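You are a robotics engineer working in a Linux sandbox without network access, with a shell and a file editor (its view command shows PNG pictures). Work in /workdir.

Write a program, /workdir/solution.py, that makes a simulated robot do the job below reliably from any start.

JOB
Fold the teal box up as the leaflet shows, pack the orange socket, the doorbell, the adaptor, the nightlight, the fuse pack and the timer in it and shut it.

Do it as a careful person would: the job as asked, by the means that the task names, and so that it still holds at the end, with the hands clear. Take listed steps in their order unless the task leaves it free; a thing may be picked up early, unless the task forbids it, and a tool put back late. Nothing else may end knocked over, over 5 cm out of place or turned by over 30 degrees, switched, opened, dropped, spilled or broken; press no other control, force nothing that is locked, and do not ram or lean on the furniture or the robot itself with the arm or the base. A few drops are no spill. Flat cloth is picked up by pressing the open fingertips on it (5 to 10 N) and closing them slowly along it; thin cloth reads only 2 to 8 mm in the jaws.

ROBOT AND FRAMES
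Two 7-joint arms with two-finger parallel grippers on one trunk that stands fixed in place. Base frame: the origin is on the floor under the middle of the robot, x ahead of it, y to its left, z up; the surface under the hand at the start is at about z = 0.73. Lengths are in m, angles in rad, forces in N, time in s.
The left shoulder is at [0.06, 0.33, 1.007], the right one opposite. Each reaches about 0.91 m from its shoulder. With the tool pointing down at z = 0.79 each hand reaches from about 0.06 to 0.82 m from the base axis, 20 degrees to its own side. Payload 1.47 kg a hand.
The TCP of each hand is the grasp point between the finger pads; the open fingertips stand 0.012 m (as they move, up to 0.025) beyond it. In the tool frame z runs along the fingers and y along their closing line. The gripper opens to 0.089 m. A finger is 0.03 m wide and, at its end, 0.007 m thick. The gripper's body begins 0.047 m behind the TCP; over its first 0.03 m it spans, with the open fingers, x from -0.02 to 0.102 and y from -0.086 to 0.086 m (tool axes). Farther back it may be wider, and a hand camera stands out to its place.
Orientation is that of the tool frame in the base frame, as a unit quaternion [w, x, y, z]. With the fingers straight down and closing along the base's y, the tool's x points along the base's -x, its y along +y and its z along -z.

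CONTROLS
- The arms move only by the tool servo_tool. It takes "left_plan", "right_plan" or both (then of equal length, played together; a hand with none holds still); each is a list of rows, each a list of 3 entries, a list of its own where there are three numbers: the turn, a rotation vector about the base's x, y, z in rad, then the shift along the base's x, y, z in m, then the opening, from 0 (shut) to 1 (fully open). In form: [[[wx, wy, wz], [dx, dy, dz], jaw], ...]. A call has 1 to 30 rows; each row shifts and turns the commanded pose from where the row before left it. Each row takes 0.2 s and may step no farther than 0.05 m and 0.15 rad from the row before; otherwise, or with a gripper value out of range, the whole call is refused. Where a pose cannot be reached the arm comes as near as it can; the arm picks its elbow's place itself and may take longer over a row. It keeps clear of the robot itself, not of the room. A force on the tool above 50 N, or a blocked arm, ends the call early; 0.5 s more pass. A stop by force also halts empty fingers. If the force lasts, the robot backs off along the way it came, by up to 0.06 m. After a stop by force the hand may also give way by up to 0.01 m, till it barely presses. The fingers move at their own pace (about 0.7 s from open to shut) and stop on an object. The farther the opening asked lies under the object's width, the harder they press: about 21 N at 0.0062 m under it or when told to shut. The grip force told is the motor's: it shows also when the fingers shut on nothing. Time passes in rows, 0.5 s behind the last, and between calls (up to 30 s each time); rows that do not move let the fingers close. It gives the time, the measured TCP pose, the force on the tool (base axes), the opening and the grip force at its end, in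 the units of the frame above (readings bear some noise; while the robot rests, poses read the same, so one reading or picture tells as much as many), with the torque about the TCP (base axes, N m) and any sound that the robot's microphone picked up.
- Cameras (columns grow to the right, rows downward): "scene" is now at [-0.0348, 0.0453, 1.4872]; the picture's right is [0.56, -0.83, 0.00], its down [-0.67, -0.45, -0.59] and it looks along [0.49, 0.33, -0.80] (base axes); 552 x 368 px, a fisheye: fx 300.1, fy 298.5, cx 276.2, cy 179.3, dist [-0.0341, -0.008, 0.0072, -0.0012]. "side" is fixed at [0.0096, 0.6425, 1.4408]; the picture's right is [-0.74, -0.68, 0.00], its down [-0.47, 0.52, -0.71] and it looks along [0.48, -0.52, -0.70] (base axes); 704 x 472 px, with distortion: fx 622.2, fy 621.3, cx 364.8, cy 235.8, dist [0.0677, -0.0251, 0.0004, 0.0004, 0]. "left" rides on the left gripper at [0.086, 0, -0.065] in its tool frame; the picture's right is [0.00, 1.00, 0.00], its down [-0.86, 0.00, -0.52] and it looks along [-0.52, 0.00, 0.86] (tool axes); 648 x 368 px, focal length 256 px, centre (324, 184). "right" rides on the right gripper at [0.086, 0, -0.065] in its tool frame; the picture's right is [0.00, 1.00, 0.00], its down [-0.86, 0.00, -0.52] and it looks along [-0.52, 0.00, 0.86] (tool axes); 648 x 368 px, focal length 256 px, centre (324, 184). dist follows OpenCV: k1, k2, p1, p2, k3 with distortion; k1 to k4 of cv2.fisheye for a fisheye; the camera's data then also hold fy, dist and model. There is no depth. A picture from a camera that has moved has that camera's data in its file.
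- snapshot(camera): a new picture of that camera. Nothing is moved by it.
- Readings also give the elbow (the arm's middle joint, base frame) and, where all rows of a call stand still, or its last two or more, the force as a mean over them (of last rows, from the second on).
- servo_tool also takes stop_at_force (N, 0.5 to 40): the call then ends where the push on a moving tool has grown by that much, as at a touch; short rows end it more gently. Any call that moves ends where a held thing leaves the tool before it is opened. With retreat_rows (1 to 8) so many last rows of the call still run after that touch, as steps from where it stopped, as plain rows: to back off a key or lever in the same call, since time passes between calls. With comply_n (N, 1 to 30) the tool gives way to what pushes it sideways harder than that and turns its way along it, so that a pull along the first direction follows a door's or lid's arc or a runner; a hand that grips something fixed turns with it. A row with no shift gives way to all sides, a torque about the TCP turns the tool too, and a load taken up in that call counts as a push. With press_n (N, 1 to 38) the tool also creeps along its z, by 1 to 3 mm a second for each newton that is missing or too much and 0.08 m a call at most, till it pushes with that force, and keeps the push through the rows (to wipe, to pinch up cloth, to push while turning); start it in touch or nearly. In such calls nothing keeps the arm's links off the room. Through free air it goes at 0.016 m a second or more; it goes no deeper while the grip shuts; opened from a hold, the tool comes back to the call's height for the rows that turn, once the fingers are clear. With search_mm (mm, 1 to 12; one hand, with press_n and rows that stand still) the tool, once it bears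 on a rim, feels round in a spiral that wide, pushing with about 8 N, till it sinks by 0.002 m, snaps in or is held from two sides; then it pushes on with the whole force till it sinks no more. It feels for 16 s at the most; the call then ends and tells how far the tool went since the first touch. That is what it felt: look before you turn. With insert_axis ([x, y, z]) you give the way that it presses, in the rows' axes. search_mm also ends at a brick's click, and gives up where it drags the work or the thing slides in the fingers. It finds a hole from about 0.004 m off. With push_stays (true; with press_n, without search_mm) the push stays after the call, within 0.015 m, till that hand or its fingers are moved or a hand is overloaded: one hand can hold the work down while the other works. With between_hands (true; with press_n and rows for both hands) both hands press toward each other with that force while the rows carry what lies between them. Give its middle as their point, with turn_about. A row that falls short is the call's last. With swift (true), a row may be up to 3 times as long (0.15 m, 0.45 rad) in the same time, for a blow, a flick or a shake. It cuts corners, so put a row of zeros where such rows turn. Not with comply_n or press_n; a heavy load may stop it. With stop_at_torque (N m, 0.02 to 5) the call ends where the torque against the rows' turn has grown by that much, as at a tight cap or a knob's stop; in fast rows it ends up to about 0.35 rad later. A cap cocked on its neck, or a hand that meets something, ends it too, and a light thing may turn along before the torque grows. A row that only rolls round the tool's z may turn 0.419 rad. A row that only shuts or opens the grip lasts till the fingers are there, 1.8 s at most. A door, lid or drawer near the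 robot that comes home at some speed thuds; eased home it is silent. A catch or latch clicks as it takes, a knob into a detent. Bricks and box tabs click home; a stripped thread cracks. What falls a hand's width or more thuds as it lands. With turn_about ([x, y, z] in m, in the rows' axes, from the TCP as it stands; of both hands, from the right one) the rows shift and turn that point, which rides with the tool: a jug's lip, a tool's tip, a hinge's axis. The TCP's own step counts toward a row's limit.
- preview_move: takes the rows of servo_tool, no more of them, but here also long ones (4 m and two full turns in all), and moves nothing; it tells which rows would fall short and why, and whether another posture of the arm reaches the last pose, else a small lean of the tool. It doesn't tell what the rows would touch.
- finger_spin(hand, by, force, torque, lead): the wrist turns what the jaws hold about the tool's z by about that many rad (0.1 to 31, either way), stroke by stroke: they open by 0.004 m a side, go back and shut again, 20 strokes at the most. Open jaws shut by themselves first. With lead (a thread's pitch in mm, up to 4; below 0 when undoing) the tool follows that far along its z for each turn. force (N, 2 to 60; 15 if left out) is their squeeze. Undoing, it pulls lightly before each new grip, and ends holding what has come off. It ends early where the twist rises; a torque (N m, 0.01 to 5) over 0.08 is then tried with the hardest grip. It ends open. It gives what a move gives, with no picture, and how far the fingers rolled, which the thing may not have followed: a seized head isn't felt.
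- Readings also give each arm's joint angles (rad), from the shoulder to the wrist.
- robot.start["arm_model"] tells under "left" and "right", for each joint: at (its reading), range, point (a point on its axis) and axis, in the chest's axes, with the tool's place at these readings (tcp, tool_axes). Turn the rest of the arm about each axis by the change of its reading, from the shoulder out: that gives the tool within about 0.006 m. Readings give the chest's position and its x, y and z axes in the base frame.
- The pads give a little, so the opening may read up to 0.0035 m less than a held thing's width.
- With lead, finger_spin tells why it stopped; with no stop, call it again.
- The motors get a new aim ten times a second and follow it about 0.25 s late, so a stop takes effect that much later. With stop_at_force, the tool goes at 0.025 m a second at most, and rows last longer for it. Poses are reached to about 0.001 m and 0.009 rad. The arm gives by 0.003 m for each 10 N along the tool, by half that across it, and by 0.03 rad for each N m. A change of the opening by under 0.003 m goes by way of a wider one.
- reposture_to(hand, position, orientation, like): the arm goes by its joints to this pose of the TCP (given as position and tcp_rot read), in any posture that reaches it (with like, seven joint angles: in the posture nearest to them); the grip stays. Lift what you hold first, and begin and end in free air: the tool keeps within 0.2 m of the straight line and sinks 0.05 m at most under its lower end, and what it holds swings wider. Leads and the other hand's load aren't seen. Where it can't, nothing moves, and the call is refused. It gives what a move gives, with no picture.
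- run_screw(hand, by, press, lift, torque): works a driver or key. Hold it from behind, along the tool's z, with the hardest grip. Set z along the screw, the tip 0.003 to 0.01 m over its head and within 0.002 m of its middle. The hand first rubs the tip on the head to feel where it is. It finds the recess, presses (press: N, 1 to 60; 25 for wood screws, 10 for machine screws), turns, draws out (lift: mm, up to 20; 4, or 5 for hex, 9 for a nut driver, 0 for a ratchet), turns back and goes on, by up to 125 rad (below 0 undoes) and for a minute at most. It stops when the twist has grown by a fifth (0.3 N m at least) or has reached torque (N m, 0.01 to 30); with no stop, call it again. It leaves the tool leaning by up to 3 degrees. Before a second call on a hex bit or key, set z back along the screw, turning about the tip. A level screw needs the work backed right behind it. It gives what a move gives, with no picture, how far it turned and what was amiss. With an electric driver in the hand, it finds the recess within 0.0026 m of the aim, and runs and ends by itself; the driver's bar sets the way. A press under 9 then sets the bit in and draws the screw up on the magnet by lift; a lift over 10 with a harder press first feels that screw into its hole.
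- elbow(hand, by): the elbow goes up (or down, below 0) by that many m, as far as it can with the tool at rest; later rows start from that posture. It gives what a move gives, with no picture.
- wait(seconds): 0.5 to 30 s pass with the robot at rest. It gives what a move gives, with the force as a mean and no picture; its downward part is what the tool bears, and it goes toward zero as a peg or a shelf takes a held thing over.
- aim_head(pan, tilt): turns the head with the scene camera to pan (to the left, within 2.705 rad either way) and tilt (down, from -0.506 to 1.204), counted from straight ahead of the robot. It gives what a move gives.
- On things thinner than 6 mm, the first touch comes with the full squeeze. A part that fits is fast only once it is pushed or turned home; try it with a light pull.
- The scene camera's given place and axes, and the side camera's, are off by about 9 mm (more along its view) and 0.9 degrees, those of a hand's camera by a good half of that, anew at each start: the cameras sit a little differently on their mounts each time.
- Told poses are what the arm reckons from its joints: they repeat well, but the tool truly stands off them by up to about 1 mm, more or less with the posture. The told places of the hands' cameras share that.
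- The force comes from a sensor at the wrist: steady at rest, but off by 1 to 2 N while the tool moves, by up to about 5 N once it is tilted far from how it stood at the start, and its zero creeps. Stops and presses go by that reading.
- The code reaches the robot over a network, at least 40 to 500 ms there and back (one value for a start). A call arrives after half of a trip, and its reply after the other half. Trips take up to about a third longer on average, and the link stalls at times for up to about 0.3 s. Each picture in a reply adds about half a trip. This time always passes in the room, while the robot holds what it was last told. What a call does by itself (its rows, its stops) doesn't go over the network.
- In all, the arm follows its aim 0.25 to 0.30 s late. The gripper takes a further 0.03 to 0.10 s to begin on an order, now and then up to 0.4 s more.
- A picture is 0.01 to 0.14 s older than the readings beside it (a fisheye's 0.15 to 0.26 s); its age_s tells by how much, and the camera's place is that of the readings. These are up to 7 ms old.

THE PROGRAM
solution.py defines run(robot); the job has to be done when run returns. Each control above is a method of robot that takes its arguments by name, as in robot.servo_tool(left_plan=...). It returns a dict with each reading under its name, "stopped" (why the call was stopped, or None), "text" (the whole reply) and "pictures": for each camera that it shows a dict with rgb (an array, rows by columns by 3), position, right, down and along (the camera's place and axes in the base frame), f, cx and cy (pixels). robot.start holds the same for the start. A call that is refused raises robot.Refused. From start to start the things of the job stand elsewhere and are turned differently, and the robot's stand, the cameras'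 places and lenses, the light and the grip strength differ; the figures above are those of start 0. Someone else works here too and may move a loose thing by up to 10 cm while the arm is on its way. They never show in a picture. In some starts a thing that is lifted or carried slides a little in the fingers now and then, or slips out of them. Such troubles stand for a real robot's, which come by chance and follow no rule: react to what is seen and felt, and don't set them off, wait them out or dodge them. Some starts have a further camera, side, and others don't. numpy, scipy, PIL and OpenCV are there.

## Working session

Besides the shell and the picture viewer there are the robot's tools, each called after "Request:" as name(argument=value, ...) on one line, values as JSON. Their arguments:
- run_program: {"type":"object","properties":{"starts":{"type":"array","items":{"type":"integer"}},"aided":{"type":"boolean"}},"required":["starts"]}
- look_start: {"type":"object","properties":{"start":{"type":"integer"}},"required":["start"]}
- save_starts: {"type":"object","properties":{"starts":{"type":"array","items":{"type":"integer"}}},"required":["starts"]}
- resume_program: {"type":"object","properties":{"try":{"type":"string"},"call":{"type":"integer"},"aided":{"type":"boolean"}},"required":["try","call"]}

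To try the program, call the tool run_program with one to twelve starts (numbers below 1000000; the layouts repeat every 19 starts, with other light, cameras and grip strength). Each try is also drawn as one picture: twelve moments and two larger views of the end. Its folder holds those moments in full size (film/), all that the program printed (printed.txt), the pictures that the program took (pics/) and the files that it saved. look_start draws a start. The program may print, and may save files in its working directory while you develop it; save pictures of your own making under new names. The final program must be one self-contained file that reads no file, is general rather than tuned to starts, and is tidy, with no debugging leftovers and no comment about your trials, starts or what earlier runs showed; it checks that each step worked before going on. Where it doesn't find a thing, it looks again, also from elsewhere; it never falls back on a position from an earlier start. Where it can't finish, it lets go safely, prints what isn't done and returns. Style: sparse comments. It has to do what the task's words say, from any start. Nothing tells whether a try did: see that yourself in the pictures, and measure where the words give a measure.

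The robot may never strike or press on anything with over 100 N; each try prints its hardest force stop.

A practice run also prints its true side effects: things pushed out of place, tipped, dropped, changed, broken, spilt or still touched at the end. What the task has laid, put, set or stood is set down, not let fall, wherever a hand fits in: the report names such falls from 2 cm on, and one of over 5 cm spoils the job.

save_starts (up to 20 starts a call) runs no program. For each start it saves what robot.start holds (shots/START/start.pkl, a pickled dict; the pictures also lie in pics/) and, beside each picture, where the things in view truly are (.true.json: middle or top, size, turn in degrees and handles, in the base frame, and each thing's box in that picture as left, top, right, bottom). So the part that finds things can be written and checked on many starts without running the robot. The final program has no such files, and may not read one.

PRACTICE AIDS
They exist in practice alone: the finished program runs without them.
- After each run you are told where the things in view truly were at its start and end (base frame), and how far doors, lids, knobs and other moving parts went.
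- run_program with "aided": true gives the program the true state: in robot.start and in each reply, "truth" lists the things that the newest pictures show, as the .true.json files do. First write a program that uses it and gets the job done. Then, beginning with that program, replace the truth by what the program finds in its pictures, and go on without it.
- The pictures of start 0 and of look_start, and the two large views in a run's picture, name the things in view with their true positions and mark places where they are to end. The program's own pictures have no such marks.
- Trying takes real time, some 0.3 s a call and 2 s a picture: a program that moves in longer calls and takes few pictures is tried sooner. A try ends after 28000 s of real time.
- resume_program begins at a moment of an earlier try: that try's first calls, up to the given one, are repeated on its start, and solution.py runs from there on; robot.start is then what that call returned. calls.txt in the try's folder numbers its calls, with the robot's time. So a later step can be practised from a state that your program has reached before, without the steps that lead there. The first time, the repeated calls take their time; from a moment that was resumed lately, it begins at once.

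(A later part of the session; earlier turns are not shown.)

```bash
cd /workdir && cat dev/items.py
```

```text
Grip = namedtuple('Grip', 'az lean tilt spare rise room', defaults=(0, 0))

# Where the middle of each body goes (u, v, yaw), how the jaws take it, and from how far it is pushed there.
SLOTS = {'nightlight': (41, -50, 0, 0, 27),
         'orange socket': (-36, -49.5, 0, 0, 27),
         'doorbell': (-5, 44.5, 0, 90, 0),
         'fuse pack': (-4, -0.5, 90, 0, 0),
         'adaptor': (-63, 4, 0, 0, 0),
         'timer': (59, 10, 180, 0, 0)}


def span_of(thing, grip):
    return thing.length if grip.az % 180 else thing.width


def hand_at(thing, frame, grip, spare=None):
    """The hand's pose on a thing: open by `spare` mm more than it needs, or else gripping."""
    span = span_of(thing, grip)
    low = 16 * sin(abs(grip.lean)) + (span / 2 + 15) * sin(abs(grip.tilt))
    axes = turn(z=grip.az) @ aim(0, grip.lean, grip.tilt)
    return frame.pose((0, 0, max(9, 4 + low) + grip.rise), axes, span + (spare or 0), grip=spare is None)


def obstacles(job, but):
    things = [frame.point(job.things[name].shell) for name, frame in job.places.items() if name != but]
    walls = [job.card.frames[name].point(panel.rim) for name, panel in PANELS.items()]
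    points = np.vstack([job.table.leaflet, *things, *walls])
    return points[points[:, 2] > TABLE + 0.008]


def best_grip(job, name, to_pack):
    """The best grip on the thing where it lies, or None. To pack it, it has to lie flat and the hand to stand upright."""
    thing, frame, points = job.things[name], job.places[name], obstacles(job, name)
    tight = job.in_tray(frame.origin)
    least = 0 if tight else 2 if to_pack else -9
    spares = (12, 6) if tight or name in job.fallen else (12,)
    if to_pack:
        grips = [Grip(SLOTS[name][3] + az, 0, 0, spare) for az in (0, 180) for spare in spares if thing.flat]
    elif thing.flat:
        grips = [Grip(az, lean, tilt, spare) for az in range(0, 360, 180 if thing.pins or thing.length > 70 else 90)
                 for lean in (0, -12, 12, -24, 24, -36) for tilt in (0, -10, 10) for spare in spares]
    else:
        grips = [Grip(az, lean, tilt, spare, rise) for az in range(0, 360, 180 if thing.length > 70 else 90)
                 for lean in (0, -15, 15) for tilt in (0, -10, 10) for spare in (18, 8) for rise in (0, 16)]
    ranked = []
    for grip in grips:
        pose = hand_at(thing, frame, grip, grip.spare)
        room = clearance(pose, points)
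        if room > least and within_reach('left', pose) and within_reach('left', drawn_back(pose, 120)):
            cost = abs(grip.lean) + 4 * abs(grip.tilt) + abs(angles_of('left', pose)[0] + 20) / 20 + 2 * grip.rise
            cost += (0 if thing.flat else span_of(thing, grip)) + 40 * max(0, 2 - room)
            ranked.append((cost - 2 * min(room, 12) - 1.5 * grip.spare, grip._replace(room=room)))
    return min(ranked)[1] if ranked else None


def close_in(job, name, grip, looks):
    """Brings the open hand over the thing, looking at it on the way. Tells whether it still lies as it did."""
    flat = job.things[name].flat
    for back in (120, 42)[:looks if flat else 1]:
        last = job.places[name]
        pose = drawn_back(hand_at(job.things[name], last, grip, grip.spare), back)
        way = job.way_to(pose if flat else pose._replace(gap=FULL_GAP), 150) if back > 42 else pose
        if not job.spot(name, job.views_from(left=way), close=True):
            job.look_again(name)
            return False
        thing, now = job.things[name], job.places[name]
        if not thing.pins and cos(now.yaw - last.yaw) < 0:
            now = job.places[name] = now.sub((0, 0, 0), turn(z=180))
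        if thing.flat != flat or np.linalg.norm(now.origin - last.origin) > 0.012 or cos(now.yaw - last.yaw) < cos(12):
            return False
    return True


def grasp(job, name, grip):
    """Lowers the hand and shuts it. A fallen thing is taken as it comes, and may prove not to lie flat."""
    thing, frame, fallen = job.things[name], job.places[name], name in job.fallen
    pose, span = hand_at(thing, frame, grip, grip.spare), span_of(thing, grip)
    job.move(left=[drawn_back(pose, back) for back in ((40, 25) if thing.flat else (100, 50))], step=15, rest=0)
    touched = job.move(left=pose, stop_at_force=5)
    if fallen or not touched:
        job.move(left=raised(job.at['left'], 4)._replace(gap=0.) if touched else hand_at(thing, frame, grip), rest=3)
        fits = not touched and span - 5.5 < job.gap('left') < span + 3.5
        if (fits or fallen) and job.grasps('left', 14, FULL_GAP):
            if not (fits and thing.flat):
                held = job.gap('left') + 3
                job.things[name] = thing.toppled(*((held, thing.width) if grip.az % 180 else (thing.length, held)))
            return True
        job.jaws(left=pose.gap)
    job.move(left=drawn_back(pose, 45), step=15)
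    return False


def take(job, name, to_pack):
    """Picks the thing up and gives the grip, or None if no such grip takes it from where it lies."""
    for attempt in range(6):
        grip = best_grip(job, name, to_pack)
        if grip is None:
            return None
        steady = close_in(job, name, grip, 1 if attempt in (3, 5) else 2)
        if (steady or attempt > 2 and not job.things[name].flat) and grasp(job, name, grip):
            return grip


def carry(job, name, pose, height):
    """Takes the held thing there over the bare table, round the other things where it can."""
    way = job.way_to(pose, height)
    leg = len(way) - 1 if job.in_tray(way[0].p) else 1
    start, end = way[leg - 1], way[leg]
    grid, tall = PLAN[::4, ::4].reshape(-1, 3), obstacles(job, name)
    x, y, _ = grid.T
    inner = (x > max(0.3, job.table.edge + 0.05)) & (y < 0.47) & (y > min(start.p[1], end.p[1]) - 0.03)
    turns = np.vstack([(start.p + end.p) / 2, grid[inner & job.on_table(grid)]])
    turns[:, 2] = turns[0, 2]
    tall, cost = KDTree(tall[tall[:, 2] > TABLE + 0.07, :2]), 0
    for point in (start.p, end.p):
        passed = np.linspace(point, turns, 16)
        risk = np.clip((job.things[name].length / 2 + 20 - job.room_around(name, passed)) / 25, 0, 1)
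        risk += np.maximum(0.125 - tall.query(passed[..., :2])[0], 0) * 200
        cost += np.linalg.norm(turns - point, axis=1) * (1 + 6 * risk.mean(0))
    middle = Pose(turns[cost.argmin()], aim(*(angles_of('left', start) + angles_of('left', end)) / 2), 0.)
    if cost.argmin() and within_reach('left', middle) and not job.in_tray(end.p):
        way.insert(leg, middle)
    job.travel(left=way)


def set_down(job, name, grip, frame):
    """Lowers the held thing till it touches and lets go, unless it has met something well above its place."""
    thing = job.things[name]
    pose = hand_at(thing, frame, grip)
    job.move(left=raised(pose, 28), step=15, rest=0)
    job.move(left=raised(pose, -4), stop_at_force=4)
    if job.at['left'].p[2] > pose.p[2] + 0.013 and thing.flat:
        return False
    job.jaws(left=span_of(thing, grip) + 4)
    job.move(left=drawn_back(job.at['left'], 28), step=15, rest=0)
    job.places[name] = frame
    return True


def in_the_way(job, points):
    """Whether any of the points lies where the blank is, or where it will slide and be folded."""
    corners = [job.box.point([(u, v, 0) for u in (-150, 150) for v in (-330, 205)]),
               folding_place(job.table).point([(u, v, 0) for u in (-330, 330) for v in (-400, 225)])]
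    zone = cv2.convexHull(np.vstack(corners)[:, :2].astype(np.float32))
    return any(cv2.pointPolygonTest(zone, tuple(p[:2]), False) > 0 for p in points)


def free_spot(job, name, grip):
    """A place out of the way of the folding, with room around it for the fingers."""
    thing, points, start = job.things[name], obstacles(job, name), job.places[name].origin
    points = points[points[:, 1] > 0.1]
    room = cv2.distanceTransform(job.table.bare, cv2.DIST_L2, 3) * 0.005
    x, y = PLAN[..., 0], PLAN[..., 1]
    usable = (y > 0.27) & (y < 0.46) & (x > max(0.3, job.table.edge + 0.05)) & (x < 0.72) & (room > 0.02)
    upright = Grip(SLOTS[name][3] + grip.az // 180 * 180, 0, 0, 12)
    ranked = [(-99, None)]
    for point in PLAN[::3, ::3][usable[::3, ::3]]:
        for az in (0, -45, -90, 45) if thing.flat else (0,):
            frame = Frame(point, turn(z=az - grip.az))
            poses, shell = [hand_at(thing, frame, g, 12) for g in (grip, upright)], frame.point(thing.shell[::3])
            if not (within_reach('left', poses[0]) and np.linalg.norm(wrist_of('left', poses[1])) > 0.25):
                continue
            if in_the_way(job, shell - (0, 0.012, 0)):
                continue
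            apart = np.linalg.norm(shell[:, None] - points[::2], axis=2).min() * 1000
            worth = min(apart - 8, 30, *(clearance(pose, points) + 10 for pose in poses))
            ranked.append((worth - 40 * np.linalg.norm(point - start) - 300 * max(0, point[1] - 0.42), frame))
    worth, frame = likeliest(ranked)
    if worth < -5:
        raise Failed(f'there is no room to put the {name} aside')
    return frame


def put_aside(job, name, grip=None):
    """Sets the thing down on a free spot; a toppled one on the slant, so that it sinks onto a broad face."""
    grip = grip or take(job, name, False)
    if grip is None:
        return
    thing, height = job.things[name], (job.at['left'].p[2] - TABLE) * 1000
    grip = grip._replace(tilt=0) if thing.flat else Grip(grip.az, 0, -45, 12)
    for attempt in range(3):
        goal = free_spot(job, name, grip)
        carry(job, name, raised(hand_at(thing, goal, grip), 35 if thing.flat else 55),
              height + (75 if job.in_tray(job.at['left'].p) else 38))
        if set_down(job, name, grip, goal):
            return job.look_again(name)
        job.table.bare[np.linalg.norm(PLAN - goal.origin, axis=2) < 0.04] = 0
    raise Failed(f'the {name} could not be put aside')


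def make_room(job, name):
    """Puts the thing aside or, if it is hemmed in, a neighbour that is easier to grip."""
    ranked = []
    for other, frame in job.places.items():
        apart = np.linalg.norm(frame.origin - job.places[name].origin)
        grip = other not in job.packed and apart < 0.085 and best_grip(job, other, False)
        if grip:
            ranked.append((min(grip.room, 2) - 10 * apart, other))
    if ranked:
        handle(job, put_aside, max(ranked)[1])


def handle(job, action, name):
    try:
        action(job, name)
    except Slipped:
        job.fallen.add(name)
        job.things[name] = THINGS[name]
        job.places[name] = Frame.on_table(*job.at['left'].p[:2], job.places[name].yaw)
        job.look_again(name)


def misplaced(job):
    """The things that lie in the way, or can't be packed from where they lie."""
    return [name for name, frame in job.places.items()
            if best_grip(job, name, True) is None or in_the_way(job, frame.point(job.things[name].shell))]


def clear_space(job):
    def ease(name):
        grip = best_grip(job, name, False)
        return min(grip.room, 2) if grip else -99, job.places[name].origin[1]
    for attempt in range(10):
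        names = misplaced(job)
        if not names:
            return
        make_room(job, max(names, key=ease))


def space_cleared(job):
    return not misplaced(job)


def choose_slot(job, name, grip):
    """The thing's slot in the box's frame and its push: its own if free, else the best other, at need on top."""
    def room(frame):
        pose = hand_at(thing, frame, grip, 4)
        return min(thing.beside(frame, lying).min(), clearance(pose, around)) if within_reach('left', pose) else -99

    def room_on_top(frame):
        feet = frame.point([(x * thing.length, y * thing.width, 0) for x in (-0.25, 0.25) for y in (-0.25, 0.25)])
        borne = np.any([job.things[other].beside(job.places[other], feet) < 0 for other in job.packed], 0).all()
        above = lying[lying[:, 2] > frame.origin[2] + 0.002]
        pose = hand_at(thing, frame, grip, 4)
        return min(thing.beside(frame, above).min(initial=9), clearance(pose, around)) if borne else -99
    thing, (u, v, yaw, _, push) = THINGS[name], SLOTS[name]
    if not job.packed:
        return (u, v, CARD), yaw, push
    around = obstacles(job, name)
    around = around[np.linalg.norm(around - job.box.origin, axis=1) < 0.25]
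    lying = np.vstack([job.places[other].point(points) for other in job.packed
                       for points in (job.things[other].top, job.things[other].shell)])
    own = job.box.sub((u, v, CARD), turn(z=yaw))
    if min(room(own.sub((0, push, 0))), thing.beside(own, lying).min()) > -1.5:
        return (u, v, CARD), yaw, push
    ranked = [(-99, None)]
    for z, front, judge, cost in ((CARD, 60, room, 0), (UPPER_LAYER, 35, room_on_top, 4)):
        for turned in range(0, 360, 90):
            low, high = np.sort(thing.shell @ turn(z=turned).T, 0)[[0, -1]]
            for x in np.arange(-81 - low[0], 81.5 - high[0], 3):
                for y in np.arange(-63 - low[1], front - high[1], 3):
                    space = judge(job.box.sub((x, y, z), turn(z=turned)))
                    if space > 1:
                        ranked.append((min(space, 4) - cost - np.hypot(x - u, y - v) / 20, ((x, y, z), turned, 0)))
    if len(ranked) == 1:
        raise Failed(f'there is no room in the box for the {name}')
    return likeliest(ranked)[1]


def push_home(job, name, slot, by):
    thing, axes = THINGS[name], job.at['left'].axes

    def finger(off, z):
        return slot.pose((thing.pins / 4, thing.width / 2 + 12 + off, z), slot.axes.T @ axes)
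    job.move(left=[finger(by + 7, 37)] * 2 + [finger(by + 7, 9)], step=15)
    job.move(left=finger(0, 9), step=5)
    job.move(left=[finger(5, 11), finger(5, 35)], step=15, rest=0)


def pack(job, name):
    """Notes the thing as packed if it is then seen in its slot."""
    thing, grip = THINGS[name], take(job, name, True)
    if grip is None:
        return make_room(job, name) if best_grip(job, name, False) or not job.in_tray(job.places[name].origin) else None
    if not job.things[name].flat:
        return put_aside(job, name, grip)
    place, yaw, push = choose_slot(job, name, grip)
    above = hand_at(thing, job.box.sub(place, turn(z=yaw)).sub((0, push, 68 - place[2])), grip)
    carry(job, name, above, 70 + (job.places[name].origin[2] - TABLE) * 1000)
    job.measure({})
    slot, box = job.box.sub(place, turn(z=yaw)), job.box
    if not set_down(job, name, grip, slot.sub((0, push, 0))):
        job.put_back('left')
        return job.look_again(name)
    if push:
        push_home(job, name, slot, push)
    views = job.views_from(left=job.lifted('left', 150)._replace(gap=FULL_GAP))
    job.measure({}, views=views + [job.view('right')])
    slot = job.places[name] = slot.carried(box, job.box)
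    if not job.spot(name, views, close=True):
        job.fallen.add(name)
        job.look_again(name)
    if job.things[name].flat and thing.beside(slot, job.places[name].point(thing.shell)).max() < 6:
        job.places[name] = slot
        job.packed.append(name)


def pack_all(job):
    job.travel(right=job.box.pose((-270, 20, 200), aim(180), FULL_GAP))
    for name in SLOTS:
        for attempt in range(9):
            if name in job.packed:
                break
            handle(job, pack, name)
            if attempt > 4 and name not in job.packed and job.in_tray(job.places[name].origin):
                job.packed.append(name)
        if name not in job.packed:
            raise Failed(f'the {name} could not be packed')
```

```bash
cd /workdir && cat dev/see.py dev/things.py
```

```text
def sample(image, uv):
    flat = uv.reshape(-1, 2).astype(np.float32)
    rows = np.resize(flat, (len(flat) // 1024 + 1, 1024, 2))
    values = cv2.remap(image, rows, None, cv2.INTER_LINEAR)
    return values.reshape(-1)[:len(flat)].reshape(uv.shape[:-1])


def unit(v):
    return v / (np.linalg.norm(v, axis=-1, keepdims=True) + 1e-12)


def disc(size):
    return cv2.getStructuringElement(cv2.MORPH_ELLIPSE, (size, size))


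class View:
    """A hand camera's picture. `mount` corrects the told place of the camera, in mm and degrees."""

    def __init__(self, hand, picture, mount):
        self.hand, self.f, self.centre = hand, picture['f'], np.array([picture['cx'], picture['cy']]) - 0.5
        self.told = Frame(picture['position'], np.stack([picture[k] for k in ('right', 'down', 'along')], 1))
        self.remount(mount)
        self.rgb = cv2.GaussianBlur(picture['rgb'].astype(np.float32), (0, 0), 0.6)
        r, g, b = cv2.split(self.rgb)
        self.green = g - r
        self.teal = np.minimum(g - r, 2 * (1.25 * g - b)) / (g + r + 12)
        dark = (self.rgb.max(2) < 62) & (self.teal < 0.08)
        thick = cv2.morphologyEx(dark.astype(np.uint8), cv2.MORPH_OPEN, disc(9))
        self.clear = cv2.erode(1 - thick, disc(9), borderValue=0).astype(np.float32)

    def remount(self, mount):
        self.eye = self.told.sub(mount[:3], turn(*mount[3:]))

    def pixels(self, points):
        p = self.eye.local(points)
        return self.centre + self.f * p[..., :2] / np.maximum(p[..., 2:], 1)

    @cached_property
    def colours(self):
        """A map for each colour, above 0 where it shows, judged against the table top nearby."""
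        r, g, b = cv2.split(self.rgb)
        hue = (g - b) / np.maximum(r - b, 1)
        brown = (r - b) / (r + b + 20) * (hue > 0.15) * (hue < 0.52)
        usual = np.median(self.rgb[brown > 0.22], 0) if np.sum(brown > 0.22) > 2000 else (165., 102., 66.)
        woody = (brown > 0.4 * (usual[0] - usual[2]) / (usual[0] + usual[2] + 20)) & (r - b > 35)
        wood = np.where(woody[..., None], self.rgb, usual)[4::8, 4::8].astype(np.uint8)
        r0, g0, b0 = cv2.split(cv2.resize(cv2.medianBlur(wood, 25).astype(np.float32), r.shape[::-1]))
        warm = (r + g - 2 * b) / (r + g + b + 90) * (r0 + g0 + b0 + 90) / (r0 + g0 - 2 * b0)
        red = (r - g) / (r + g + 16)
        rosy = np.minimum.reduce([2 * (0.15 - hue), (r - g - 40) / 60, 2 * (g / (r + 1) - 0.42)])
        cold = np.maximum(np.minimum(0.5 - warm, 4 * (0.08 - self.teal)), rosy)
        blue = np.minimum(b - r - 25, b - 1.2 * g) / 100
        dull = np.minimum.reduce([cold, 4 * (0.125 - red), -blue])
        vivid = np.minimum((r - g) / (r0 - g0), (r - b) / (r0 - b0))
        orange = np.minimum.reduce([vivid - np.interp(r / r0, [1.15, 1.45], [1.22, 0.85]), r / r0 - 0.9, 3 * (0.56 - hue)])
        glaring = np.minimum.reduce([(r - 246) / 20, (r - b - 125) / 100, 3 * (0.62 - hue)])
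        yellow = np.minimum.reduce([3 * (hue - 0.57), (r - b - 42) / 50, red * 10 + 0.4])
        pale = np.minimum.reduce([(r - 232) / 40, 5 * (0.095 - red), np.maximum(r - b - 42, -2) / 50])
        maps = dict(cold=cold, blue=blue, orange=np.minimum(np.maximum(orange, glaring), 3 * hue),
                    yellow=np.maximum(yellow, pale),
                    pink=np.minimum.reduce([cold, 5 * (red + 1.5 * (b - g) / (r + g + 16) - 0.07), r / r0 - 0.8]),
                    white=np.minimum.reduce([dull, g / g0 - 1.45]),
                    grey=np.minimum(dull, r / r0 - 0.55),
                    black=np.minimum.reduce([cold, 0.78 - r / r0, -blue]),
                    gold=np.minimum.reduce([3 * (hue - 0.52), 3 * ((r - b) / (r + b + 20) - 0.11),
                                            np.maximum(r / r0 - 0.9, hue - 0.72)]))
        maps['wood'] = np.minimum.reduce([warm - 0.4, 3 * (0.56 - hue), (r - b - 25) / 50, -maps['orange']])
        return {name: level.astype(np.float32) for name, level in maps.items()}

    def vote(self, colour, points):
        """1 where the colour shows, -1 where it doesn't, 0 beyond the picture."""
        return np.clip(8 * sample(self.colours[colour], self.pixels(points)), -1, 1)

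    def edges(self, uv, outward, reach, of_card):
        """How far along `outward` the card ends, or else the colour changes; nan where it doesn't."""
        steps = np.arange(-reach - 2, reach + 2.1, 0.5)
        line = uv[:, None] + outward[:, None] * steps[:, None]
        if of_card:
            green, teal = sample(self.green, line), sample(self.teal, line) > 0.12
            drop = np.roll(green, 1, 1) - np.roll(green, -1, 1)
            peak = np.roll(teal, 4, 1) & ~(np.roll(teal, -2, 1) & np.roll(teal, -4, 1)) & (drop > 0)
        else:
            rgb = np.stack([sample(channel, line) for channel in cv2.split(self.rgb)], -1)
            drop = np.linalg.norm(np.roll(rgb, 1, 1) - np.roll(rgb, -1, 1), axis=2)
            peak = drop > 8
        peak &= (drop >= np.roll(drop, 1, 1)) & (drop > np.roll(drop, -1, 1)) & (np.abs(steps) <= reach)
        best = np.argmax(peak * drop / (1 + (steps / reach) ** 2 * 2), 1)
        k = np.arange(len(uv))
        before, top, after = (drop[k, np.clip(best + d, 0, len(steps) - 1)] for d in (-1, 0, 1))
        offset = steps[best] + 0.25 * (after - before) / np.maximum(2 * top - before - after, 1e-6)
        return np.where(peak.any(1), offset, np.nan)


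def mirrored(half):
    return half + [(-u, v) for u, v in half[::-1]]


def panels():
    """name: (parent, direction in which it leaves its hinge, outline on the flat blank from the hinge on)"""
    table = {'base': (None, None, mirrored([(91.5, -74), (91.5, 74.5)])),
             'front': ('base', (0, 1), mirrored([(92.8, 74.5), (92.8, 123.5)])),
             'top': ('front', (0, 1), mirrored([(88.7, 123.5), (88.7, 129.5)])),
             'inner': ('top', (0, 1), mirrored([(88.7, 129.5), (85.7, 176.5)])),
             'back': ('base', (0, -1), mirrored([(90.7, -74), (90.7, -123)])),
             'lid': ('back', (0, -1), mirrored([(87, -123), (87, -261.6)])),
             'flap': ('lid', (0, -1), mirrored([(82, -261.6), (70, -301.6)]))}
    wing = [(0, 7), (9, 9), (16, 14), (23, 21), (32, 34), (40.5, 52), (40.5, 116), (0, 131.5)]
    for su in (1, -1):
        table['side', su] = 'base', (su, 0), [(su * u, v) for u, v in ((91.5, -71), (140, -71), (140, 71), (91.5, 71))]
        table['wing', su] = 'lid', (su, 0), [(su * (87 + r), -123 - s) for r, s in wing]
        for sv, tip in ((1, 130.2), (-1, 127.3)):
            outline = (95, 71), (95, tip), (128.7, tip), (138.2, tip - 20), (138.2, 71)
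            table['ear', su, sv] = ('side', su), (0, sv), [(su * u, sv * v) for u, v in outline]
    return table


class Panel:
    def __init__(self, name, parent, away, outline):
        self.parent, self.corners = parent, np.array(outline, float)
        self.hinge = np.array([*outline[0], 1.5])
        self.axis = np.array([away[1], -away[0], 0.]) if parent else None
        sides = np.roll(self.corners, -1, 0) - self.corners
        self.normals = unit(sides[:, ::-1] * (1, -1))
        self.normals *= np.sign(np.sum(self.normals * (self.corners - self.corners.mean(0)), 1))[:, None]
        self.bounds = np.sum(self.normals * self.corners, 1)
        rim = [(*(corner + side * t), 1.5, *normal, 0)
               for corner, side, normal, length in zip(self.corners, sides, self.normals, np.linalg.norm(sides, axis=1))
               for t in np.linspace(0, 1, int(length / 5) + 2)[1:-1]]
        self.rim, self.out = np.array(rim)[:, :3], np.array(rim)[:, 3:]
        if name == 'inner':
            self.rim[(self.out[:, 1] > 0.9) & (abs(abs(self.rim[:, 0]) - 49.5) < 16.5), 1] += 3
        grid = np.mgrid[-135:136:18, -297:176:18].reshape(2, -1).T
        self.spots = np.array([(*p, 1.5) for p in grid[self.holds(grid, 3)]]).reshape(-1, 3)

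    def holds(self, points, margin=0.):
        return np.all(points[:, :2] @ self.normals.T <= self.bounds - margin, 1)


PANELS = {name: Panel(name, *rest) for name, rest in panels().items()}
for _panel in PANELS.values():
    _beyond = _panel.rim + 0.4 * _panel.out
    _panel.cut = ~np.any([other.holds(_beyond) for other in PANELS.values()], 0)


class Card:
    """The box at some stage of folding: the frame of its base and the angle of each panel to its parent."""

    def __init__(self, box, angles=None):
        self.box, self.angles = box, {**dict.fromkeys(PANELS, 0.), **(angles or {})}
        self.frames = {}
        for name, panel in PANELS.items():
            parent = self.frames.get(panel.parent, box)
            angle = self.angles[name]
            self.frames[name] = parent.swung(panel.hinge, turn(*panel.axis * angle)) if angle else parent

    def bent(self, angles):
        return Card(self.box, {**self.angles, **angles})

    def moved(self, u, v, yaw):
        return Card(self.box.sub((u, v, 0), turn(z=yaw)), self.angles)

    def hits(self, eye, points):
        """Where each ray from the eye first meets a panel, as a share of the way to its point."""
        first = np.full(len(points), np.inf)
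        for name, frame in self.frames.items():
            start = frame.local(eye)
            ray = frame.local(points) - start
            t = ((3 if start[2] > 1.5 else 0) - start[2]) / np.where(ray[:, 2] == 0, 1e-9, ray[:, 2])
            met = (t > 0) & (t < first) & PANELS[name].holds(start + t[:, None] * ray)
            first[met] = t[met]
        return first

    def outline(self, view):
        """The rim points at which teal should end in this view: panel, place on it, pixel and way out."""
        eye, parts = view.eye.origin, []
        for index, (name, frame) in enumerate(self.frames.items()):
            panel, seen_from = PANELS[name], frame.local(eye)
            lit = panel.cut & (np.sum(unit(seen_from - panel.rim) * panel.out, 1) > 0.35)
            for near, chosen in ((1, slice(None)), (-1, lit)):
                face = np.array([0, 0, near * np.sign(seen_from[2] - 1.5) * 1.5])
                rim, out, strip = panel.rim[chosen] + face, panel.out[chosen], lit[chosen]
                teal = rim + np.where(strip[:, None], 1.5 * face - 2.5 * near * out, -4 * out)
                probes = np.stack([rim, rim + np.cross(out, (0, 0, 1)), teal, rim + 2.5 * out, rim - face], 1)
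                parts.append((np.full(len(rim), index), rim, strip, frame.point(probes)))
        owner, rim, strip, probes = (np.concatenate(part) for part in zip(*parts))
        uv, ahead, inner = (view.pixels(probes[:, k]) for k in range(3))
        outward = unit((ahead - uv)[:, ::-1] * (1, -1))
        depth = np.sum((uv - inner) * outward, 1)
        outward *= np.sign(depth)[:, None]
        on_rim, teal, beyond, middle = (self.hits(eye, probes[:, k]) for k in (0, 2, 3, 4))
        used = (abs(depth) > 1.2) & (sample(view.clear, uv) > 0.9) & (on_rim > 0.99) & np.isfinite(teal)
        used &= np.where(strip, middle > 0.995, np.isinf(beyond) & (teal > 0.995))
        return owner[used], rim[used], uv[used], outward[used]

    def places(self, owner, rim):
        frames = list(self.frames.values())
        origins, axes = np.array([f.origin for f in frames]), np.array([f.axes for f in frames])
        return origins[owner] + np.einsum('nij,nj->ni', axes[owner], rim) / 1000

    def match(self, view, reach):
        owner, rim, uv, outward = self.outline(view)
        if not len(owner):
            return owner, rim, uv, outward, np.zeros(0)
        return owner, rim, uv, outward, view.edges(uv, outward, reach, True)

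    def support(self, views, names=PANELS, reach=2):
        """How many of the expected rim points of these panels are seen, and how many are expected."""
        wanted = [list(PANELS).index(name) for name in names]
        offsets = np.concatenate([m[4][np.isin(m[0], wanted)] for m in (self.match(v, reach) for v in views)])
        return np.sum(np.isfinite(offsets)), len(offsets)

    def merit(self, views, names=PANELS, reach=2):
        seen, expected = self.support(views, names, reach)
        return seen - 0.5 * expected

    def fitted(self, views, free=(), mounts=None, reaches=(10, 5, 3)):
        """Fits the place, the angles named in `free` and, if given, the cameras' mounts."""
        hands, free = list(mounts or ()), list(free)

        def build(x):
            for view in views if hands else ():
                view.remount(x[3 + len(free):].reshape(-1, 6)[hands.index(view.hand)])
            return self.moved(*x[:3]).bent(dict(zip(free, x[3:])))

        def errors(x):
            card = build(x)
            off = np.concatenate([np.sum((view.pixels(card.places(owner, rim)) - uv) * outward, 1) - offset
                                  for view, (owner, rim, uv, outward, offset) in zip(views, matches)])
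            return np.append(np.sign(off) * np.sqrt(np.log1p((4 * off / reach) ** 2)) * reach / 4, (x - first) / spread)

        x = np.concatenate([np.zeros(3), [self.angles[name] for name in free], *(mounts[hand] for hand in hands)])
        first = np.concatenate([x[:3 + len(free)], np.zeros(6 * len(hands))])
        spread = np.array([50.] * 3 + [4.] * len(free) + [6, 6, 10, 0.6, 0.6, 0.6] * len(hands))
        for reach in reaches:
            card = build(x)
            matches = [[part[np.isfinite(m[4])] for part in m] for m in (card.match(view, reach) for view in views)]
            x = least_squares(errors, x, max_nfev=12, ftol=1e-4, x_scale='jac').x
        for k, hand in enumerate(hands):
            mounts[hand] = x[3 + len(free):].reshape(-1, 6)[k]
        return build(x)

    def scanned(self, views, name, angles):
        """The card with this panel at that of the angles which the views bear out best."""
        family = [name]
        for other, panel in PANELS.items():
            family += [other] if panel.parent in family else []
        return max((self.bent({name: angle}) for angle in angles), key=lambda card: card.merit(views, family, 3))

    def refined(self, views, scans, loose):
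        card = self.fitted(views, reaches=(5,))
        for name, angles in scans.items():
            card = card.scanned(views, name, angles)
        free = [name for name in PANELS if name in scans or name in loose and card.angles[name]]
        return card.fitted(views, free, reaches=(6, 3, 2))

    def searched(self, views, span, swing):
        """The place within span mm and swing degrees at which the card covers the teal in the views best."""
        faces = np.concatenate([self.frames[name].point(panel.spots) for name, panel in PANELS.items()])
        around = np.concatenate([self.frames[name].point((panel.rim + 9 * panel.out)[::2])
                                 for name, panel in PANELS.items()])
        shifts = np.mgrid[-span:span:17j, -span:span:17j, 0:1].reshape(3, -1).T
        yaws, best = np.linspace(-swing, swing, 2 * int(swing / 6 + 3) + 1), []
        sets = []
        for view in views:
            ring = around[np.isinf(self.hits(view.eye.origin, around))]
            signs = np.concatenate([np.ones(len(faces)), -np.ones(len(ring))])
            level = np.clip((view.teal - 0.12) * 10, -1, 1) * view.clear
            sets.append((view, self.box.local(np.concatenate([faces, ring])), signs, cv2.blur(level, (5, 5))))
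        for yaw in yaws:
            merit = sum(sample(level, view.pixels(self.box.point(points @ turn(z=yaw).T + shifts[:, None]))) @ signs
                        for view, points, signs, level in sets)
            best.append((merit.max(), *shifts[merit.argmax(), :2], yaw))
        return self.moved(*max(best)[1:])


def likeliest(pairs):
    return max(pairs, key=lambda pair: pair[0])


class Thing:
    """A block that lies flat. Its frame is under the middle of its body, with x along it, toward any pins."""

    def __init__(self, size, fillet, tint, patches=None, pins=0, flat=True):
        self.length, self.width, self.height = self.size = size
        self.fillet, self.tint, self.pins, self.flat = fillet, tint, pins, flat
        patches = patches or (lambda x, y: tint)
        half = np.array([self.length, self.width, 0]) / 2
        top = np.mgrid[-1:1:9j, -1:1:7j, 0:1].reshape(3, -1).T * (half - 3.5) + (0, 0, self.height)
        shades = np.array([patches(*p[:2]) for p in top])
        self.patches = {colour: top[shades == colour] for colour in sorted(set(shades)) if colour}
        self.mark = patches(self.length / 4, 0)
        rim = [(*(out * half + t * side), *out) for way, side in (np.eye(3)[[0, 1]], np.eye(3)[[1, 0]])
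               for out in (way, -way) for t in np.linspace(-1, 1, 12) * (side @ half - 5)]
        self.rim, self.out = np.array(rim)[:, :3], np.array(rim)[:, 3:]
        ends = [(self.length / 2 + x, y, 12) for x in np.linspace(0, pins, 4) for y in (-10, 0, 10)]
        self.shell = np.vstack([self.rim + (0, 0, self.height), ends])
        self.top = top

    def face_down(self):
        return Thing(self.size, self.fillet, self.tint, None, self.pins)

    def toppled(self, length, width):
        """A rough block for the thing when it stands on its side or leans on something."""
        return Thing((length, width, 38), 0, self.tint, flat=False)

    def beside(self, frame, points):
        """How far outside the thing's outline each point is, seen from above."""
        x, y, _ = np.moveaxis(frame.local(points), -1, 0)
        return np.minimum(np.maximum(abs(x) - self.length / 2, abs(y) - self.width / 2),
                          np.maximum(abs(x - self.pins) - self.length / 2, abs(y) - 12))

    def contour(self, eye, beyond=0.):
        """The outline as seen from these places in the thing's frame: the foot of near sides, the top of far ones."""
        look = eye[..., None, :] - self.rim - (0, 0, self.height / 2)
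        slope = np.arctan2(np.sum(look * self.out, -1), look[..., 2])[..., None]
        z = np.where(slope > 0, self.fillet, self.height - self.fillet) - self.fillet * np.sin(slope)
        return self.rim + (beyond + self.fillet * (np.cos(slope) - 1)) * self.out + z * (0, 0, 1)

    def merit(self, view, origins, axes):
        """How well the colours bear out the thing at each of these places; 1 at best."""
        def placed(points):
            return origins[:, None] + points @ axes.T / 1000
        top = np.concatenate([view.vote(colour, placed(points)) for colour, points in self.patches.items()], 1)
        around = view.vote(self.tint, placed(self.contour((view.eye.origin - origins) @ axes * 1000, 4)))
        return 0.6 * top.mean(1) - 0.4 * around.mean(1)

    def worth(self, view, frame):
        return self.merit(view, frame.origin[None], frame.axes)[0]

    def pin_merit(self, view, frame):
        pins = np.array([[(self.length / 2 + x, y + dy, 10) for dy in (-2, -1, 0, 1, 2)]
                         for x in (6, 9, 12, 15) for y in (-9.5, 9.5)])
        between = np.array([(self.length / 2 + x, 0, 10) for x in (6, 9, 12, 15)])
        return (view.vote('gold', frame.point(pins)).max(1).mean() - view.vote('gold', frame.point(between)).mean()) / 2

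    def fitted(self, view, frame):
        """The frame that fits the edges, and the share of them that is seen."""
        def errors(x):
            moved = frame.sub((*x[:2], 0), turn(z=x[2]))
            return np.append((np.sum((view.pixels(moved.point(rim)) - uv) * outward, 1) - offset)[seen], x / 20)

        for millimetres in (4, 2.5, 1.5):
            rim = self.contour(frame.local(view.eye.origin))
            near = rim[:, 2] < self.height / 2
            brow = self.rim - 0.3 * self.fillet * self.out + (0, 0, self.height - 0.3 * self.fillet)
            rim, out = np.vstack([rim, brow[near]]), np.vstack([self.out, self.out[near]])
            uv, ahead, outer = (view.pixels(frame.point(rim + d)) for d in (0, np.cross(out, (0, 0, 1)), out))
            outward = unit((ahead - uv)[:, ::-1] * (1, -1))
            reach = max(1.5, round(2 * millimetres * np.median(abs(np.sum((outer - uv) * outward, 1)))) / 2)
            offset = view.edges(uv, outward, reach, False)
            seen = np.isfinite(offset)
            x = least_squares(errors, np.zeros(3), loss='cauchy', f_scale=reach / 3, max_nfev=10).x
            frame = frame.sub((*x[:2], 0), turn(z=x[2]))
        return frame, seen.mean()

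    def near(self, view, point):
        """The best place for the thing around this point, and its merit."""
        frame = Frame(point, np.eye(3))
        for span, yaws, slack in ((16, np.arange(0, 360, 12), 0), (4, np.arange(-12, 13, 3), 0.02)):
            origins = frame.origin + np.mgrid[-span:span:9j, -span:span:9j, 0:1].reshape(3, -1).T / 1000
            merits = np.array([self.merit(view, origins, turn(z=frame.yaw + yaw)) for yaw in yaws])
            if merits.max() < 0.2:
                return 0., None
            turned, shifted = np.argwhere(merits >= merits.max() - slack)[:None if slack else 1].T
            frame = Frame(origins[shifted].mean(0), turn(z=frame.yaw + yaws[turned].mean()))
        frame, seen = self.fitted(view, frame)
        if self.pins:
            turned = [frame.sub((0, 0, 0), turn(z=angle)) for angle in (0, 90, 180, 270)]
            frame, seen = self.fitted(view, max(turned, key=lambda f: self.worth(view, f) + self.pin_merit(view, f)))
        return 0.7 * self.worth(view, frame) + 0.3 * seen, frame

    def find(self, view, allowed):
        """The likeliest place of the thing in this view among the points that `allowed` accepts, and its merit."""
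        grid = np.mgrid[0.1:0.9:0.004, -0.6:0.7:0.004, 0:1].transpose(1, 2, 3, 0)[:, :, 0] + (0, 0, TABLE)
        marked = np.maximum(view.vote(self.mark, grid + (0, 0, self.height / 1000)), 0)
        peaks = (cv2.blur(marked, (6, 6)) - cv2.blur(marked, (30, 30))) * allowed(grid)
        found = [(0., None)]
        while len(found) < 9 and peaks.max() > 0.25 and found[-1][0] < 0.93:
            i, j = np.unravel_index(peaks.argmax(), peaks.shape)
            blob = np.zeros(peaks.shape, bool)
            blob[max(i - 12, 0):i + 13, max(j - 12, 0):j + 13] = True
            found.append(self.near(view, grid[blob & (peaks > 0.6 * peaks[i, j])].mean(0)))
            peaks[blob] = 0
        return likeliest(found)

    def blot(self, view, point, allowed):
        """The toppled block and its frame for the patch of the thing's tint nearest to this point, if there is one."""
        grid = Frame(point, np.eye(3)).point(np.mgrid[-104:105:2, -104:105:2, 22:23].transpose(1, 2, 3, 0)[:, :, 0])
        vote = view.vote(self.tint, grid)
        mask = cv2.morphologyEx(((vote > 0) & allowed(grid)).astype(np.uint8), cv2.MORPH_OPEN, disc(5))
        count, labels = cv2.connectedComponents(mask)
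        cut_off = labels[cv2.erode((vote != 0).astype(np.uint8), disc(5), borderValue=0) == 0]
        ranked = [(-99, None)]
        for label in set(range(1, count)) - set(cut_off):
            spots = grid[labels == label][:, :2] * 1000
            middle, sides, yaw = cv2.minAreaRect(spots.astype(np.float32))
            if 70 < len(spots) and max(sides) < 1.3 * np.linalg.norm(self.size) and min(sides) < 70:
                frame = Frame((*np.divide(middle, 1000), point[2]), turn(z=yaw + 90 * (sides[1] > sides[0])))
                merit = min(len(spots), 250) / 5 - np.linalg.norm(middle - point[:2] * 1000)
                ranked.append((merit, (self.toppled(max(sides), min(sides)), frame)))
        return likeliest(ranked)[1]


def dial(x, y):
    return 'blue' if 8 < np.hypot(x, y) < 16 else 'grey' if np.hypot(x, y) > 22 else ''


THINGS = {
    'nightlight': Thing((42, 36, 20), 2.5, 'cold', lambda x, y: 'pink' if x > 3 else 'white' if x < -3 else '', 18),
    'orange socket': Thing((90, 37, 21), 3, 'orange'),
    'doorbell': Thing((68, 30, 18), 3, 'cold', lambda x, y: 'white' if x > -5 or abs(y) > 10 else ''),
    'fuse pack': Thing((50, 34, 20), 0, 'yellow'),
    'adaptor': Thing((36, 34, 20), 3, 'cold', lambda x, y: 'black', 18),
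    'timer': Thing((44, 44, 18), 3, 'cold', dial, 18)}
```

```bash
cd /workdir && cat dev/dbg.py; cat tmp/t11.py; cat dev/v.py
```

```text
# ---- development aids
TEST_TUMBLE=globals().get('TEST_TUMBLE',0)
import time, pickle, base64, zlib, sys, traceback
np.set_printoptions(precision=1, suppress=True, linewidth=250)
def log(*a):
    with open('log.txt','a') as f: print(*a,file=f)
NAMES={'front':'front wall','top':'wall top','inner':'inner wall','back':'back wall','lid':'lid','flap':'lid flap'}
for su,w in ((1,'left'),(-1,'right')):
    NAMES['side',su]=w+' side'; NAMES['wing',su]=w+' lid wing'; NAMES['ear',su,1]=w+' front ear'; NAMES['ear',su,-1]=w+' back ear'
LID=['back','lid','flap']+WINGS
def short(n): return ''.join(w[0] for w in NAMES[n].split())
class Spy:
    drop=None
    def dropping(s,kw):
        rows=[list(r) for r in kw['left_plan']]; gone=np.cumsum([np.linalg.norm(r[1]) for r in rows]); left,s.drop=s.drop,None
        if rows[-1][2]>0: return s.servo_tool(**kw)
        if gone[-1]<left:
            r=s.servo_tool(**kw); s.drop=left-gone[-1]; return r
        k=int(np.argmax(gone>=left)); rows=rows[:k+2]
        for r in rows[k:]: r[2]=min(1,(s.width+8)/88.8)
        s.servo_tool(left_plan=rows); r=dict(s.servo_tool(left_plan=[[[0,0,0],[0,0,0],0]]*3)); log('   FORCED DROP',s.calls)
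        r['stopped']='held thing'; r['text']+=f'\nstopped in row {len(rows)} the held thing left'; return r
    def __init__(s,robot,calls): s.r,s.calls,s.start,s.Refused,s.truth,s.shots=robot,calls,robot.start,robot.Refused,{},[]
    def __getattr__(s,k):
        def call(**kw):
            if k=='servo_tool' and s.drop is not None and 'left_plan' in kw and 'right_plan' not in kw: return s.dropping(kw)
            s.calls+=1; r=getattr(s.r,k)(**kw)
            if k!='snapshot':
                with open('trace.pkl','ab') as f: pickle.dump((s.calls,k,kw,{a:b for a,b in r.items() if a not in ('pictures','truth')}),f)
            s.seen={t['name']:t for t in r.get('truth',[])}; s.truth.update(s.seen); return r
        return call
def plain(x):
    if isinstance(x,Frame): return ('F',x.origin,x.axes)
    if isinstance(x,Card): return ('C',plain(x.box),x.angles)
    if isinstance(x,Table): return ('T',vars(x))
    if isinstance(x,Pose): return ('P',*x)
    if isinstance(x,Thing): return ('G',vars(x))
    if isinstance(x,dict): return {k:plain(v) for k,v in x.items()}
    return x
def unplain(x):
    if isinstance(x,dict): return {k:unplain(v) for k,v in x.items()}
    if isinstance(x,tuple) and x and isinstance(x[0],str):
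        if x[0]=='F': return Frame(*x[1:])
        if x[0]=='C': return Card(unplain(x[1]),x[2])
        if x[0]=='P': return Pose(*x[1:])
        if x[0]=='G': t=Thing.__new__(Thing); vars(t).update(x[1]); return t
        if x[0]=='T': t=Table.__new__(Table); vars(t).update(x[1]); return t
    return x
def true_item(t,th):
    return Frame((*t['centre'][:2],TABLE),turn(z=t['yaw']-90*(t['size'][1]>t['size'][0]))).sub((-th.pins/2,0,0))
class Dbg(Job):
    def __init__(s,robot):
        super().__init__(Spy(robot,0)); s.step=0
        s.aided='truth' in robot.start; s.drops=0; s.rng=np.random.default_rng(int(robot.start['pictures']['left']['rgb'].sum()) if robot.start.get('pictures',{}).get('left') else 0)
        if STATE:
            d=unplain(pickle.loads(zlib.decompress(base64.b64decode(STATE)))); s.robot.calls=d.pop('calls'); d.pop('start',0); vars(s).update(d); s.step=globals().get('STEP',s.step)
    def save(s):
        d={k:v for k,v in vars(s).items() if k not in ('robot','state','aided','rng')}; d['calls']=s.robot.calls; d['start']={k:v for k,v in s.robot.start.items() if 'joint' in k}
        pickle.dump(plain(d),open(f'state{s.step}.pkl','wb'))
    def move(s,**k):
        hands=[h for h in HANDS if h in k]; f=sys._getframe(1)
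        while f.f_code.co_name in ('both','travel','jaws','views_from','look','measured_from'): f=f.f_back
        try: return super().move(**k)
        finally: s.rep(f'{f.f_code.co_name}:{f.f_lineno}',hands)
    def rep(s,tag,hands=HANDS):
        st=s.state; t=f"[{s.robot.calls} {st['time_s']:.0f}] {tag}"; F=s.box if s.card else Frame.on_table(0,0,0)
        for h in hands:
            p=F.local(st[h+'_position'])
            t+=f" |{h[0]} {p} e{p-F.local(s.at[h].p)} F{s.force(h)@F.axes} g{s.gap(h):.1f} J{np.degrees(st[h+'_joint angles']).round().astype(int)}"
        for l in st['text'].split('\n'):
            if 'out of reach' in l or not l.startswith(('left','right','time','chest','head','truth')): t+=' || '+('touch' if 'as much as was asked' in l else l[:170])
        log(t)
    def view(s,hand):
        pic=s.call('snapshot',camera=hand)['pictures'][hand]
        v=View(hand,pic,s.mounts[hand]); v.n=s.robot.calls
        pickle.dump(dict(hand=hand,pic={**pic,'rgb':cv2.imencode('.png',pic['rgb'])[1]},mount=s.mounts[hand],truth=s.robot.truth,card=plain(s.card),at=plain(s.at),places=plain(s.places)),open(f'v{v.n:04d}.pkl','wb'))
        return v
    def grasps(s,hand,least,most):
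        ok=super().grasps(hand,least,most)
        if ok and s.gap(hand)>14 and s.rng.random()<DROPS*(1 if s.step>2 else .4) and s.drops<4:
            s.robot.width=s.gap(hand); s.robot.drop=s.rng.uniform(.04,.5 if s.step>2 else .25); s.drops+=1
        return ok
    def true_card(s):
        T=s.robot.truth; b=T['teal box']
        return Card(Frame.on_table(*b['centre'][:2],(b['yaw'])%360-180),{**s.card.angles,**{n:T['teal box '+w]['now'] for n,w in NAMES.items() if 'teal box '+w in s.fresh}})
    def refresh(s,cams):
        s.fresh={}
        for c in cams:
            try: s.robot.snapshot(camera=c); s.fresh.update(s.robot.seen)
            except s.robot.Refused: pass
    def peek(s,tag,*hands):
        if not PEEK: return
        s.fresh={}
        for h in hands or HANDS: s.view(h); s.fresh.update(s.robot.seen)
        if s.aided:
            c=s.true_card(); log('   peek',tag,s.box.local(c.box.origin)[:2],round(c.box.yaw-s.box.yaw,1),' '.join(f'{short(n)}={c.angles[n]:.0f}' for n in NAMES if 'teal box '+NAMES[n] in s.fresh and abs(c.angles[n])>.5))
    def tell(s,tag,cams=('left','right','scene')):
        if not s.aided: return
        s.refresh(cams); T=s.fresh; t=''
        for n,w in (('teal box lid','lid'),('teal box lid flap','flap'),('teal box front wall','front'),('teal box','base'),('teal box inside','in')):
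            if n in T: t+=f' {w}{s.box.local(T[n]["centre"]) if "centre" in T[n] else ""}'
        log('   tell',tag,t,' '.join(f'{short(n)}={T["teal box "+NAMES[n]]["now"]:.0f}' for n in LID+SIDES+EARS[2:] if 'teal box '+NAMES[n] in T))
    def measure(s,scans,loose=(),states=(),views=None):
        s.fresh={}
        if not views:
            views=[]
            for h in HANDS: views.append(s.view(h)); s.fresh.update(s.robot.seen)
        else: s.fresh=dict(s.robot.seen)
        before=s.card; t0=time.process_time()
        pickle.dump(dict(card=plain(s.card),scans=scans,loose=loose,states=states,views=[v.n for v in views]),open(f'm{s.robot.calls:04d}.pkl','wb'))
        try: super().measure(scans,loose,states,views)
        except Failed:
            log('   LOST')
            if not (s.aided and TRUST): raise
        t=f'   fit {s.robot.calls} {s.box.origin[:2]*1000} {s.box.yaw:.1f} sup{s.card.support(views)} {time.process_time()-t0:.0f}s '.replace('np.int64','')
        if s.aided:
            c=s.true_card()
            log(t,'err',c.box.local(s.box.origin)[:2],round(s.box.yaw-c.box.yaw,1),' '.join(f'{short(n)}={s.card.angles[n]:.0f}/{c.angles[n]:.0f}' for n in NAMES if (n in scans or 'teal box '+NAMES[n] in s.fresh) and (n in scans or abs(c.angles[n]-s.card.angles[n])>3.5)))
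            if TRUST: s.card=Card(s.box if np.linalg.norm(c.box.local(s.box.origin))<2 and abs(s.box.yaw-c.box.yaw)<1 else c.box,c.angles)
        else: log(t,' '.join(f'{short(n)}={s.card.angles[n]:.0f}' for n in NAMES if abs(s.card.angles[n])>.5))
        return s.card.angles
    def spot(s,name,views,close=False):
        old=s.places.get(name); t0=time.process_time(); ok=super().spot(name,views,close); t=f'   spot {name} {ok} '; th=s.things[name]
        if name in s.fallen: t+=f'fallen v{views[0].n} {time.process_time()-t0:.0f}s '+('up ' if th is THINGS[name] else 'down ' if th.flat else f'BLOT {th.length:.0f}x{th.width:.0f} ')
        if ok and old and np.linalg.norm(old.origin-s.places[name].origin)>.008: t+=f'MOVED {1000*np.linalg.norm(old.origin-s.places[name].origin):.0f} '
        if ok:
            f=s.places[name]; t+=f'{f.origin[:2]*1000} {f.yaw:.0f}'+(f' tray{s.box.local(f.origin)}' if s.in_tray(f.origin) else '')
            if name in s.robot.truth:
                g=true_item(s.robot.truth[name],THINGS[name]); per=360 if THINGS[name].pins else 180
                t+=f' err {g.local(f.origin)[:2]} {(f.yaw-g.yaw+per/2)%per-per/2:.0f}'+(f' z{(f.origin[2]-TABLE)*1000+th.height/2:.0f}/{s.robot.truth[name]["centre"][2]*1000-730:.0f}' if name in s.fallen else '')
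        log(t); return ok
def print(*a,p=print,**k):
    p(*a,**k)
    if not k: log('   PRINT',*a)
def tumble(job):
    def drop(job,name):
        grip=take(job,name,True)
        if not grip: return
        other=job.rng.choice([n for n in THINGS if n!=name]); mode=job.rng.integers(3); f=job.places[other]; th=THINGS[name]
        at=Frame.on_table(*(np.clip(f.origin[:2]+job.rng.normal(size=2)*.02,(.36,.2),(.6,.4))),job.rng.uniform(-30,30)-grip.az)
        pose=raised(hand_at(th,at,grip._replace(tilt=(0,-50,-65)[mode])),45)
        job.travel(left=[job.lifted('left',75),pose]); job.move(left=job.at['left']._replace(gap=span_of(th,grip)+20)) ; job.held.clear()
        job.jaws(left=0); log('   FORCED DROP',name,mode,job.robot.calls); raise Slipped()
    for name in job.rng.permutation(list(THINGS))[:4]:
        name=str(name); handle(job,drop,name); clear_space(job); log('   CLEARED',space_cleared(job))
if TEST_TUMBLE: STEPS=STEPS[:2]+(('tumble',tumble,lambda j:True),)
def run(robot):
    job=Dbg(robot)
    try:
        for k in range(job.step,min(UNTIL,len(STEPS))):
            job.step=k; job.save(); name,act,check=STEPS[k]; log(f'== {k} {name} call {job.robot.calls} t {job.state["time_s"]:.0f}')
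            def checked(job):
                ok=check(job)
                if not ok: log('   NOT DONE')
                return ok
            carry_out(job,name,act,checked)
            if k==0: log('   table',round(job.table.edge,3),job.table.line*1000,job.table.leaflet[0]*1000,job.mounts,job.box.origin*1000,job.box.yaw)
        job.step=k+1; job.save(); log('== END',job.robot.calls,job.state['time_s'])
    except Exception as e:
        log('== FAILED',repr(e) if isinstance(e,Failed) else traceback.format_exc()); job.refresh(('side','scene','left','right')); job.let_go()
exec(open("tmp/ov.py").read().split("\nif __name")[0])
ims=[]
for a in sys.argv[1:]:
  if ':' not in a: continue
  run,ns=a.split(':')
  for n in ns.split(','):
    m=pickle.load(open(glob.glob(f'runs/{run}*/m{int(n):04d}.pkl')[0],'rb')); views=[load(run,k) for k in m['views']]
    j=Job.__new__(Job); j.card=unplain(m['card']); j.places={}; j.packed=[]
    exec(os.environ.get('X',''))
    try: j.measure(m['scans'],m['loose'],m.get('states',()),views)
    except Failed as e: print(e)
    print({short(k):round(float(a)) for k,a in j.card.angles.items() if a}, j.card.support(views))
    ims+=[overlay(v,j.card,2) for v in views]
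montage(ims,2,int(os.environ.get('W',800)))
import sys,pickle,json,glob,os
os.chdir('/workdir')
STATE=''
exec(''.join(open(f'dev/{n}.py').read() for n in 'core see things table work items fold main dbg'.split()))
def load(run,n):
    d=pickle.load(open(glob.glob(f'runs/{run}*/v{n:04d}.pkl')[0],'rb'))
    d['pic']['rgb']=cv2.imdecode(d['pic']['rgb'],1); v=View(d['hand'],d['pic'],d['mount']); v.n=n; v.d=d; v.truth=d['truth']; return v
def numbers(run): return sorted(int(f[-8:-4]) for f in glob.glob(f'runs/{run}*/v*.pkl'))
def montage(ims,cols,width=None):
    if width: ims=[cv2.resize(i,(width,int(width*i.shape[0]/i.shape[1])),interpolation=cv2.INTER_AREA) for i in ims]
    ims=ims+[ims[0]*0]*(-len(ims)%cols)
    cv2.imwrite('tmp/a.png',np.vstack([np.hstack(ims[k:k+cols]) for k in range(0,len(ims),cols)])[...,::-1].clip(0,255).astype('u1'))
def label(im,t): 
    im=np.ascontiguousarray(im); cv2.putText(im,str(t),(4,18),0,.6,(255,255,0),2); return im
if __name__=='__main__':
    o=dict(a.split('=') for a in sys.argv[1:] if '=' in a); ims=[]
    for a in sys.argv[1:]:
        if '=' not in a:
            run,ns=a.split(':'); ims+=[label(load(run,int(n)).d['pic']['rgb'],n) for n in ns.split(',')]
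    montage(ims,int(o.get('c',2)),int(o.get('w',648)))
```

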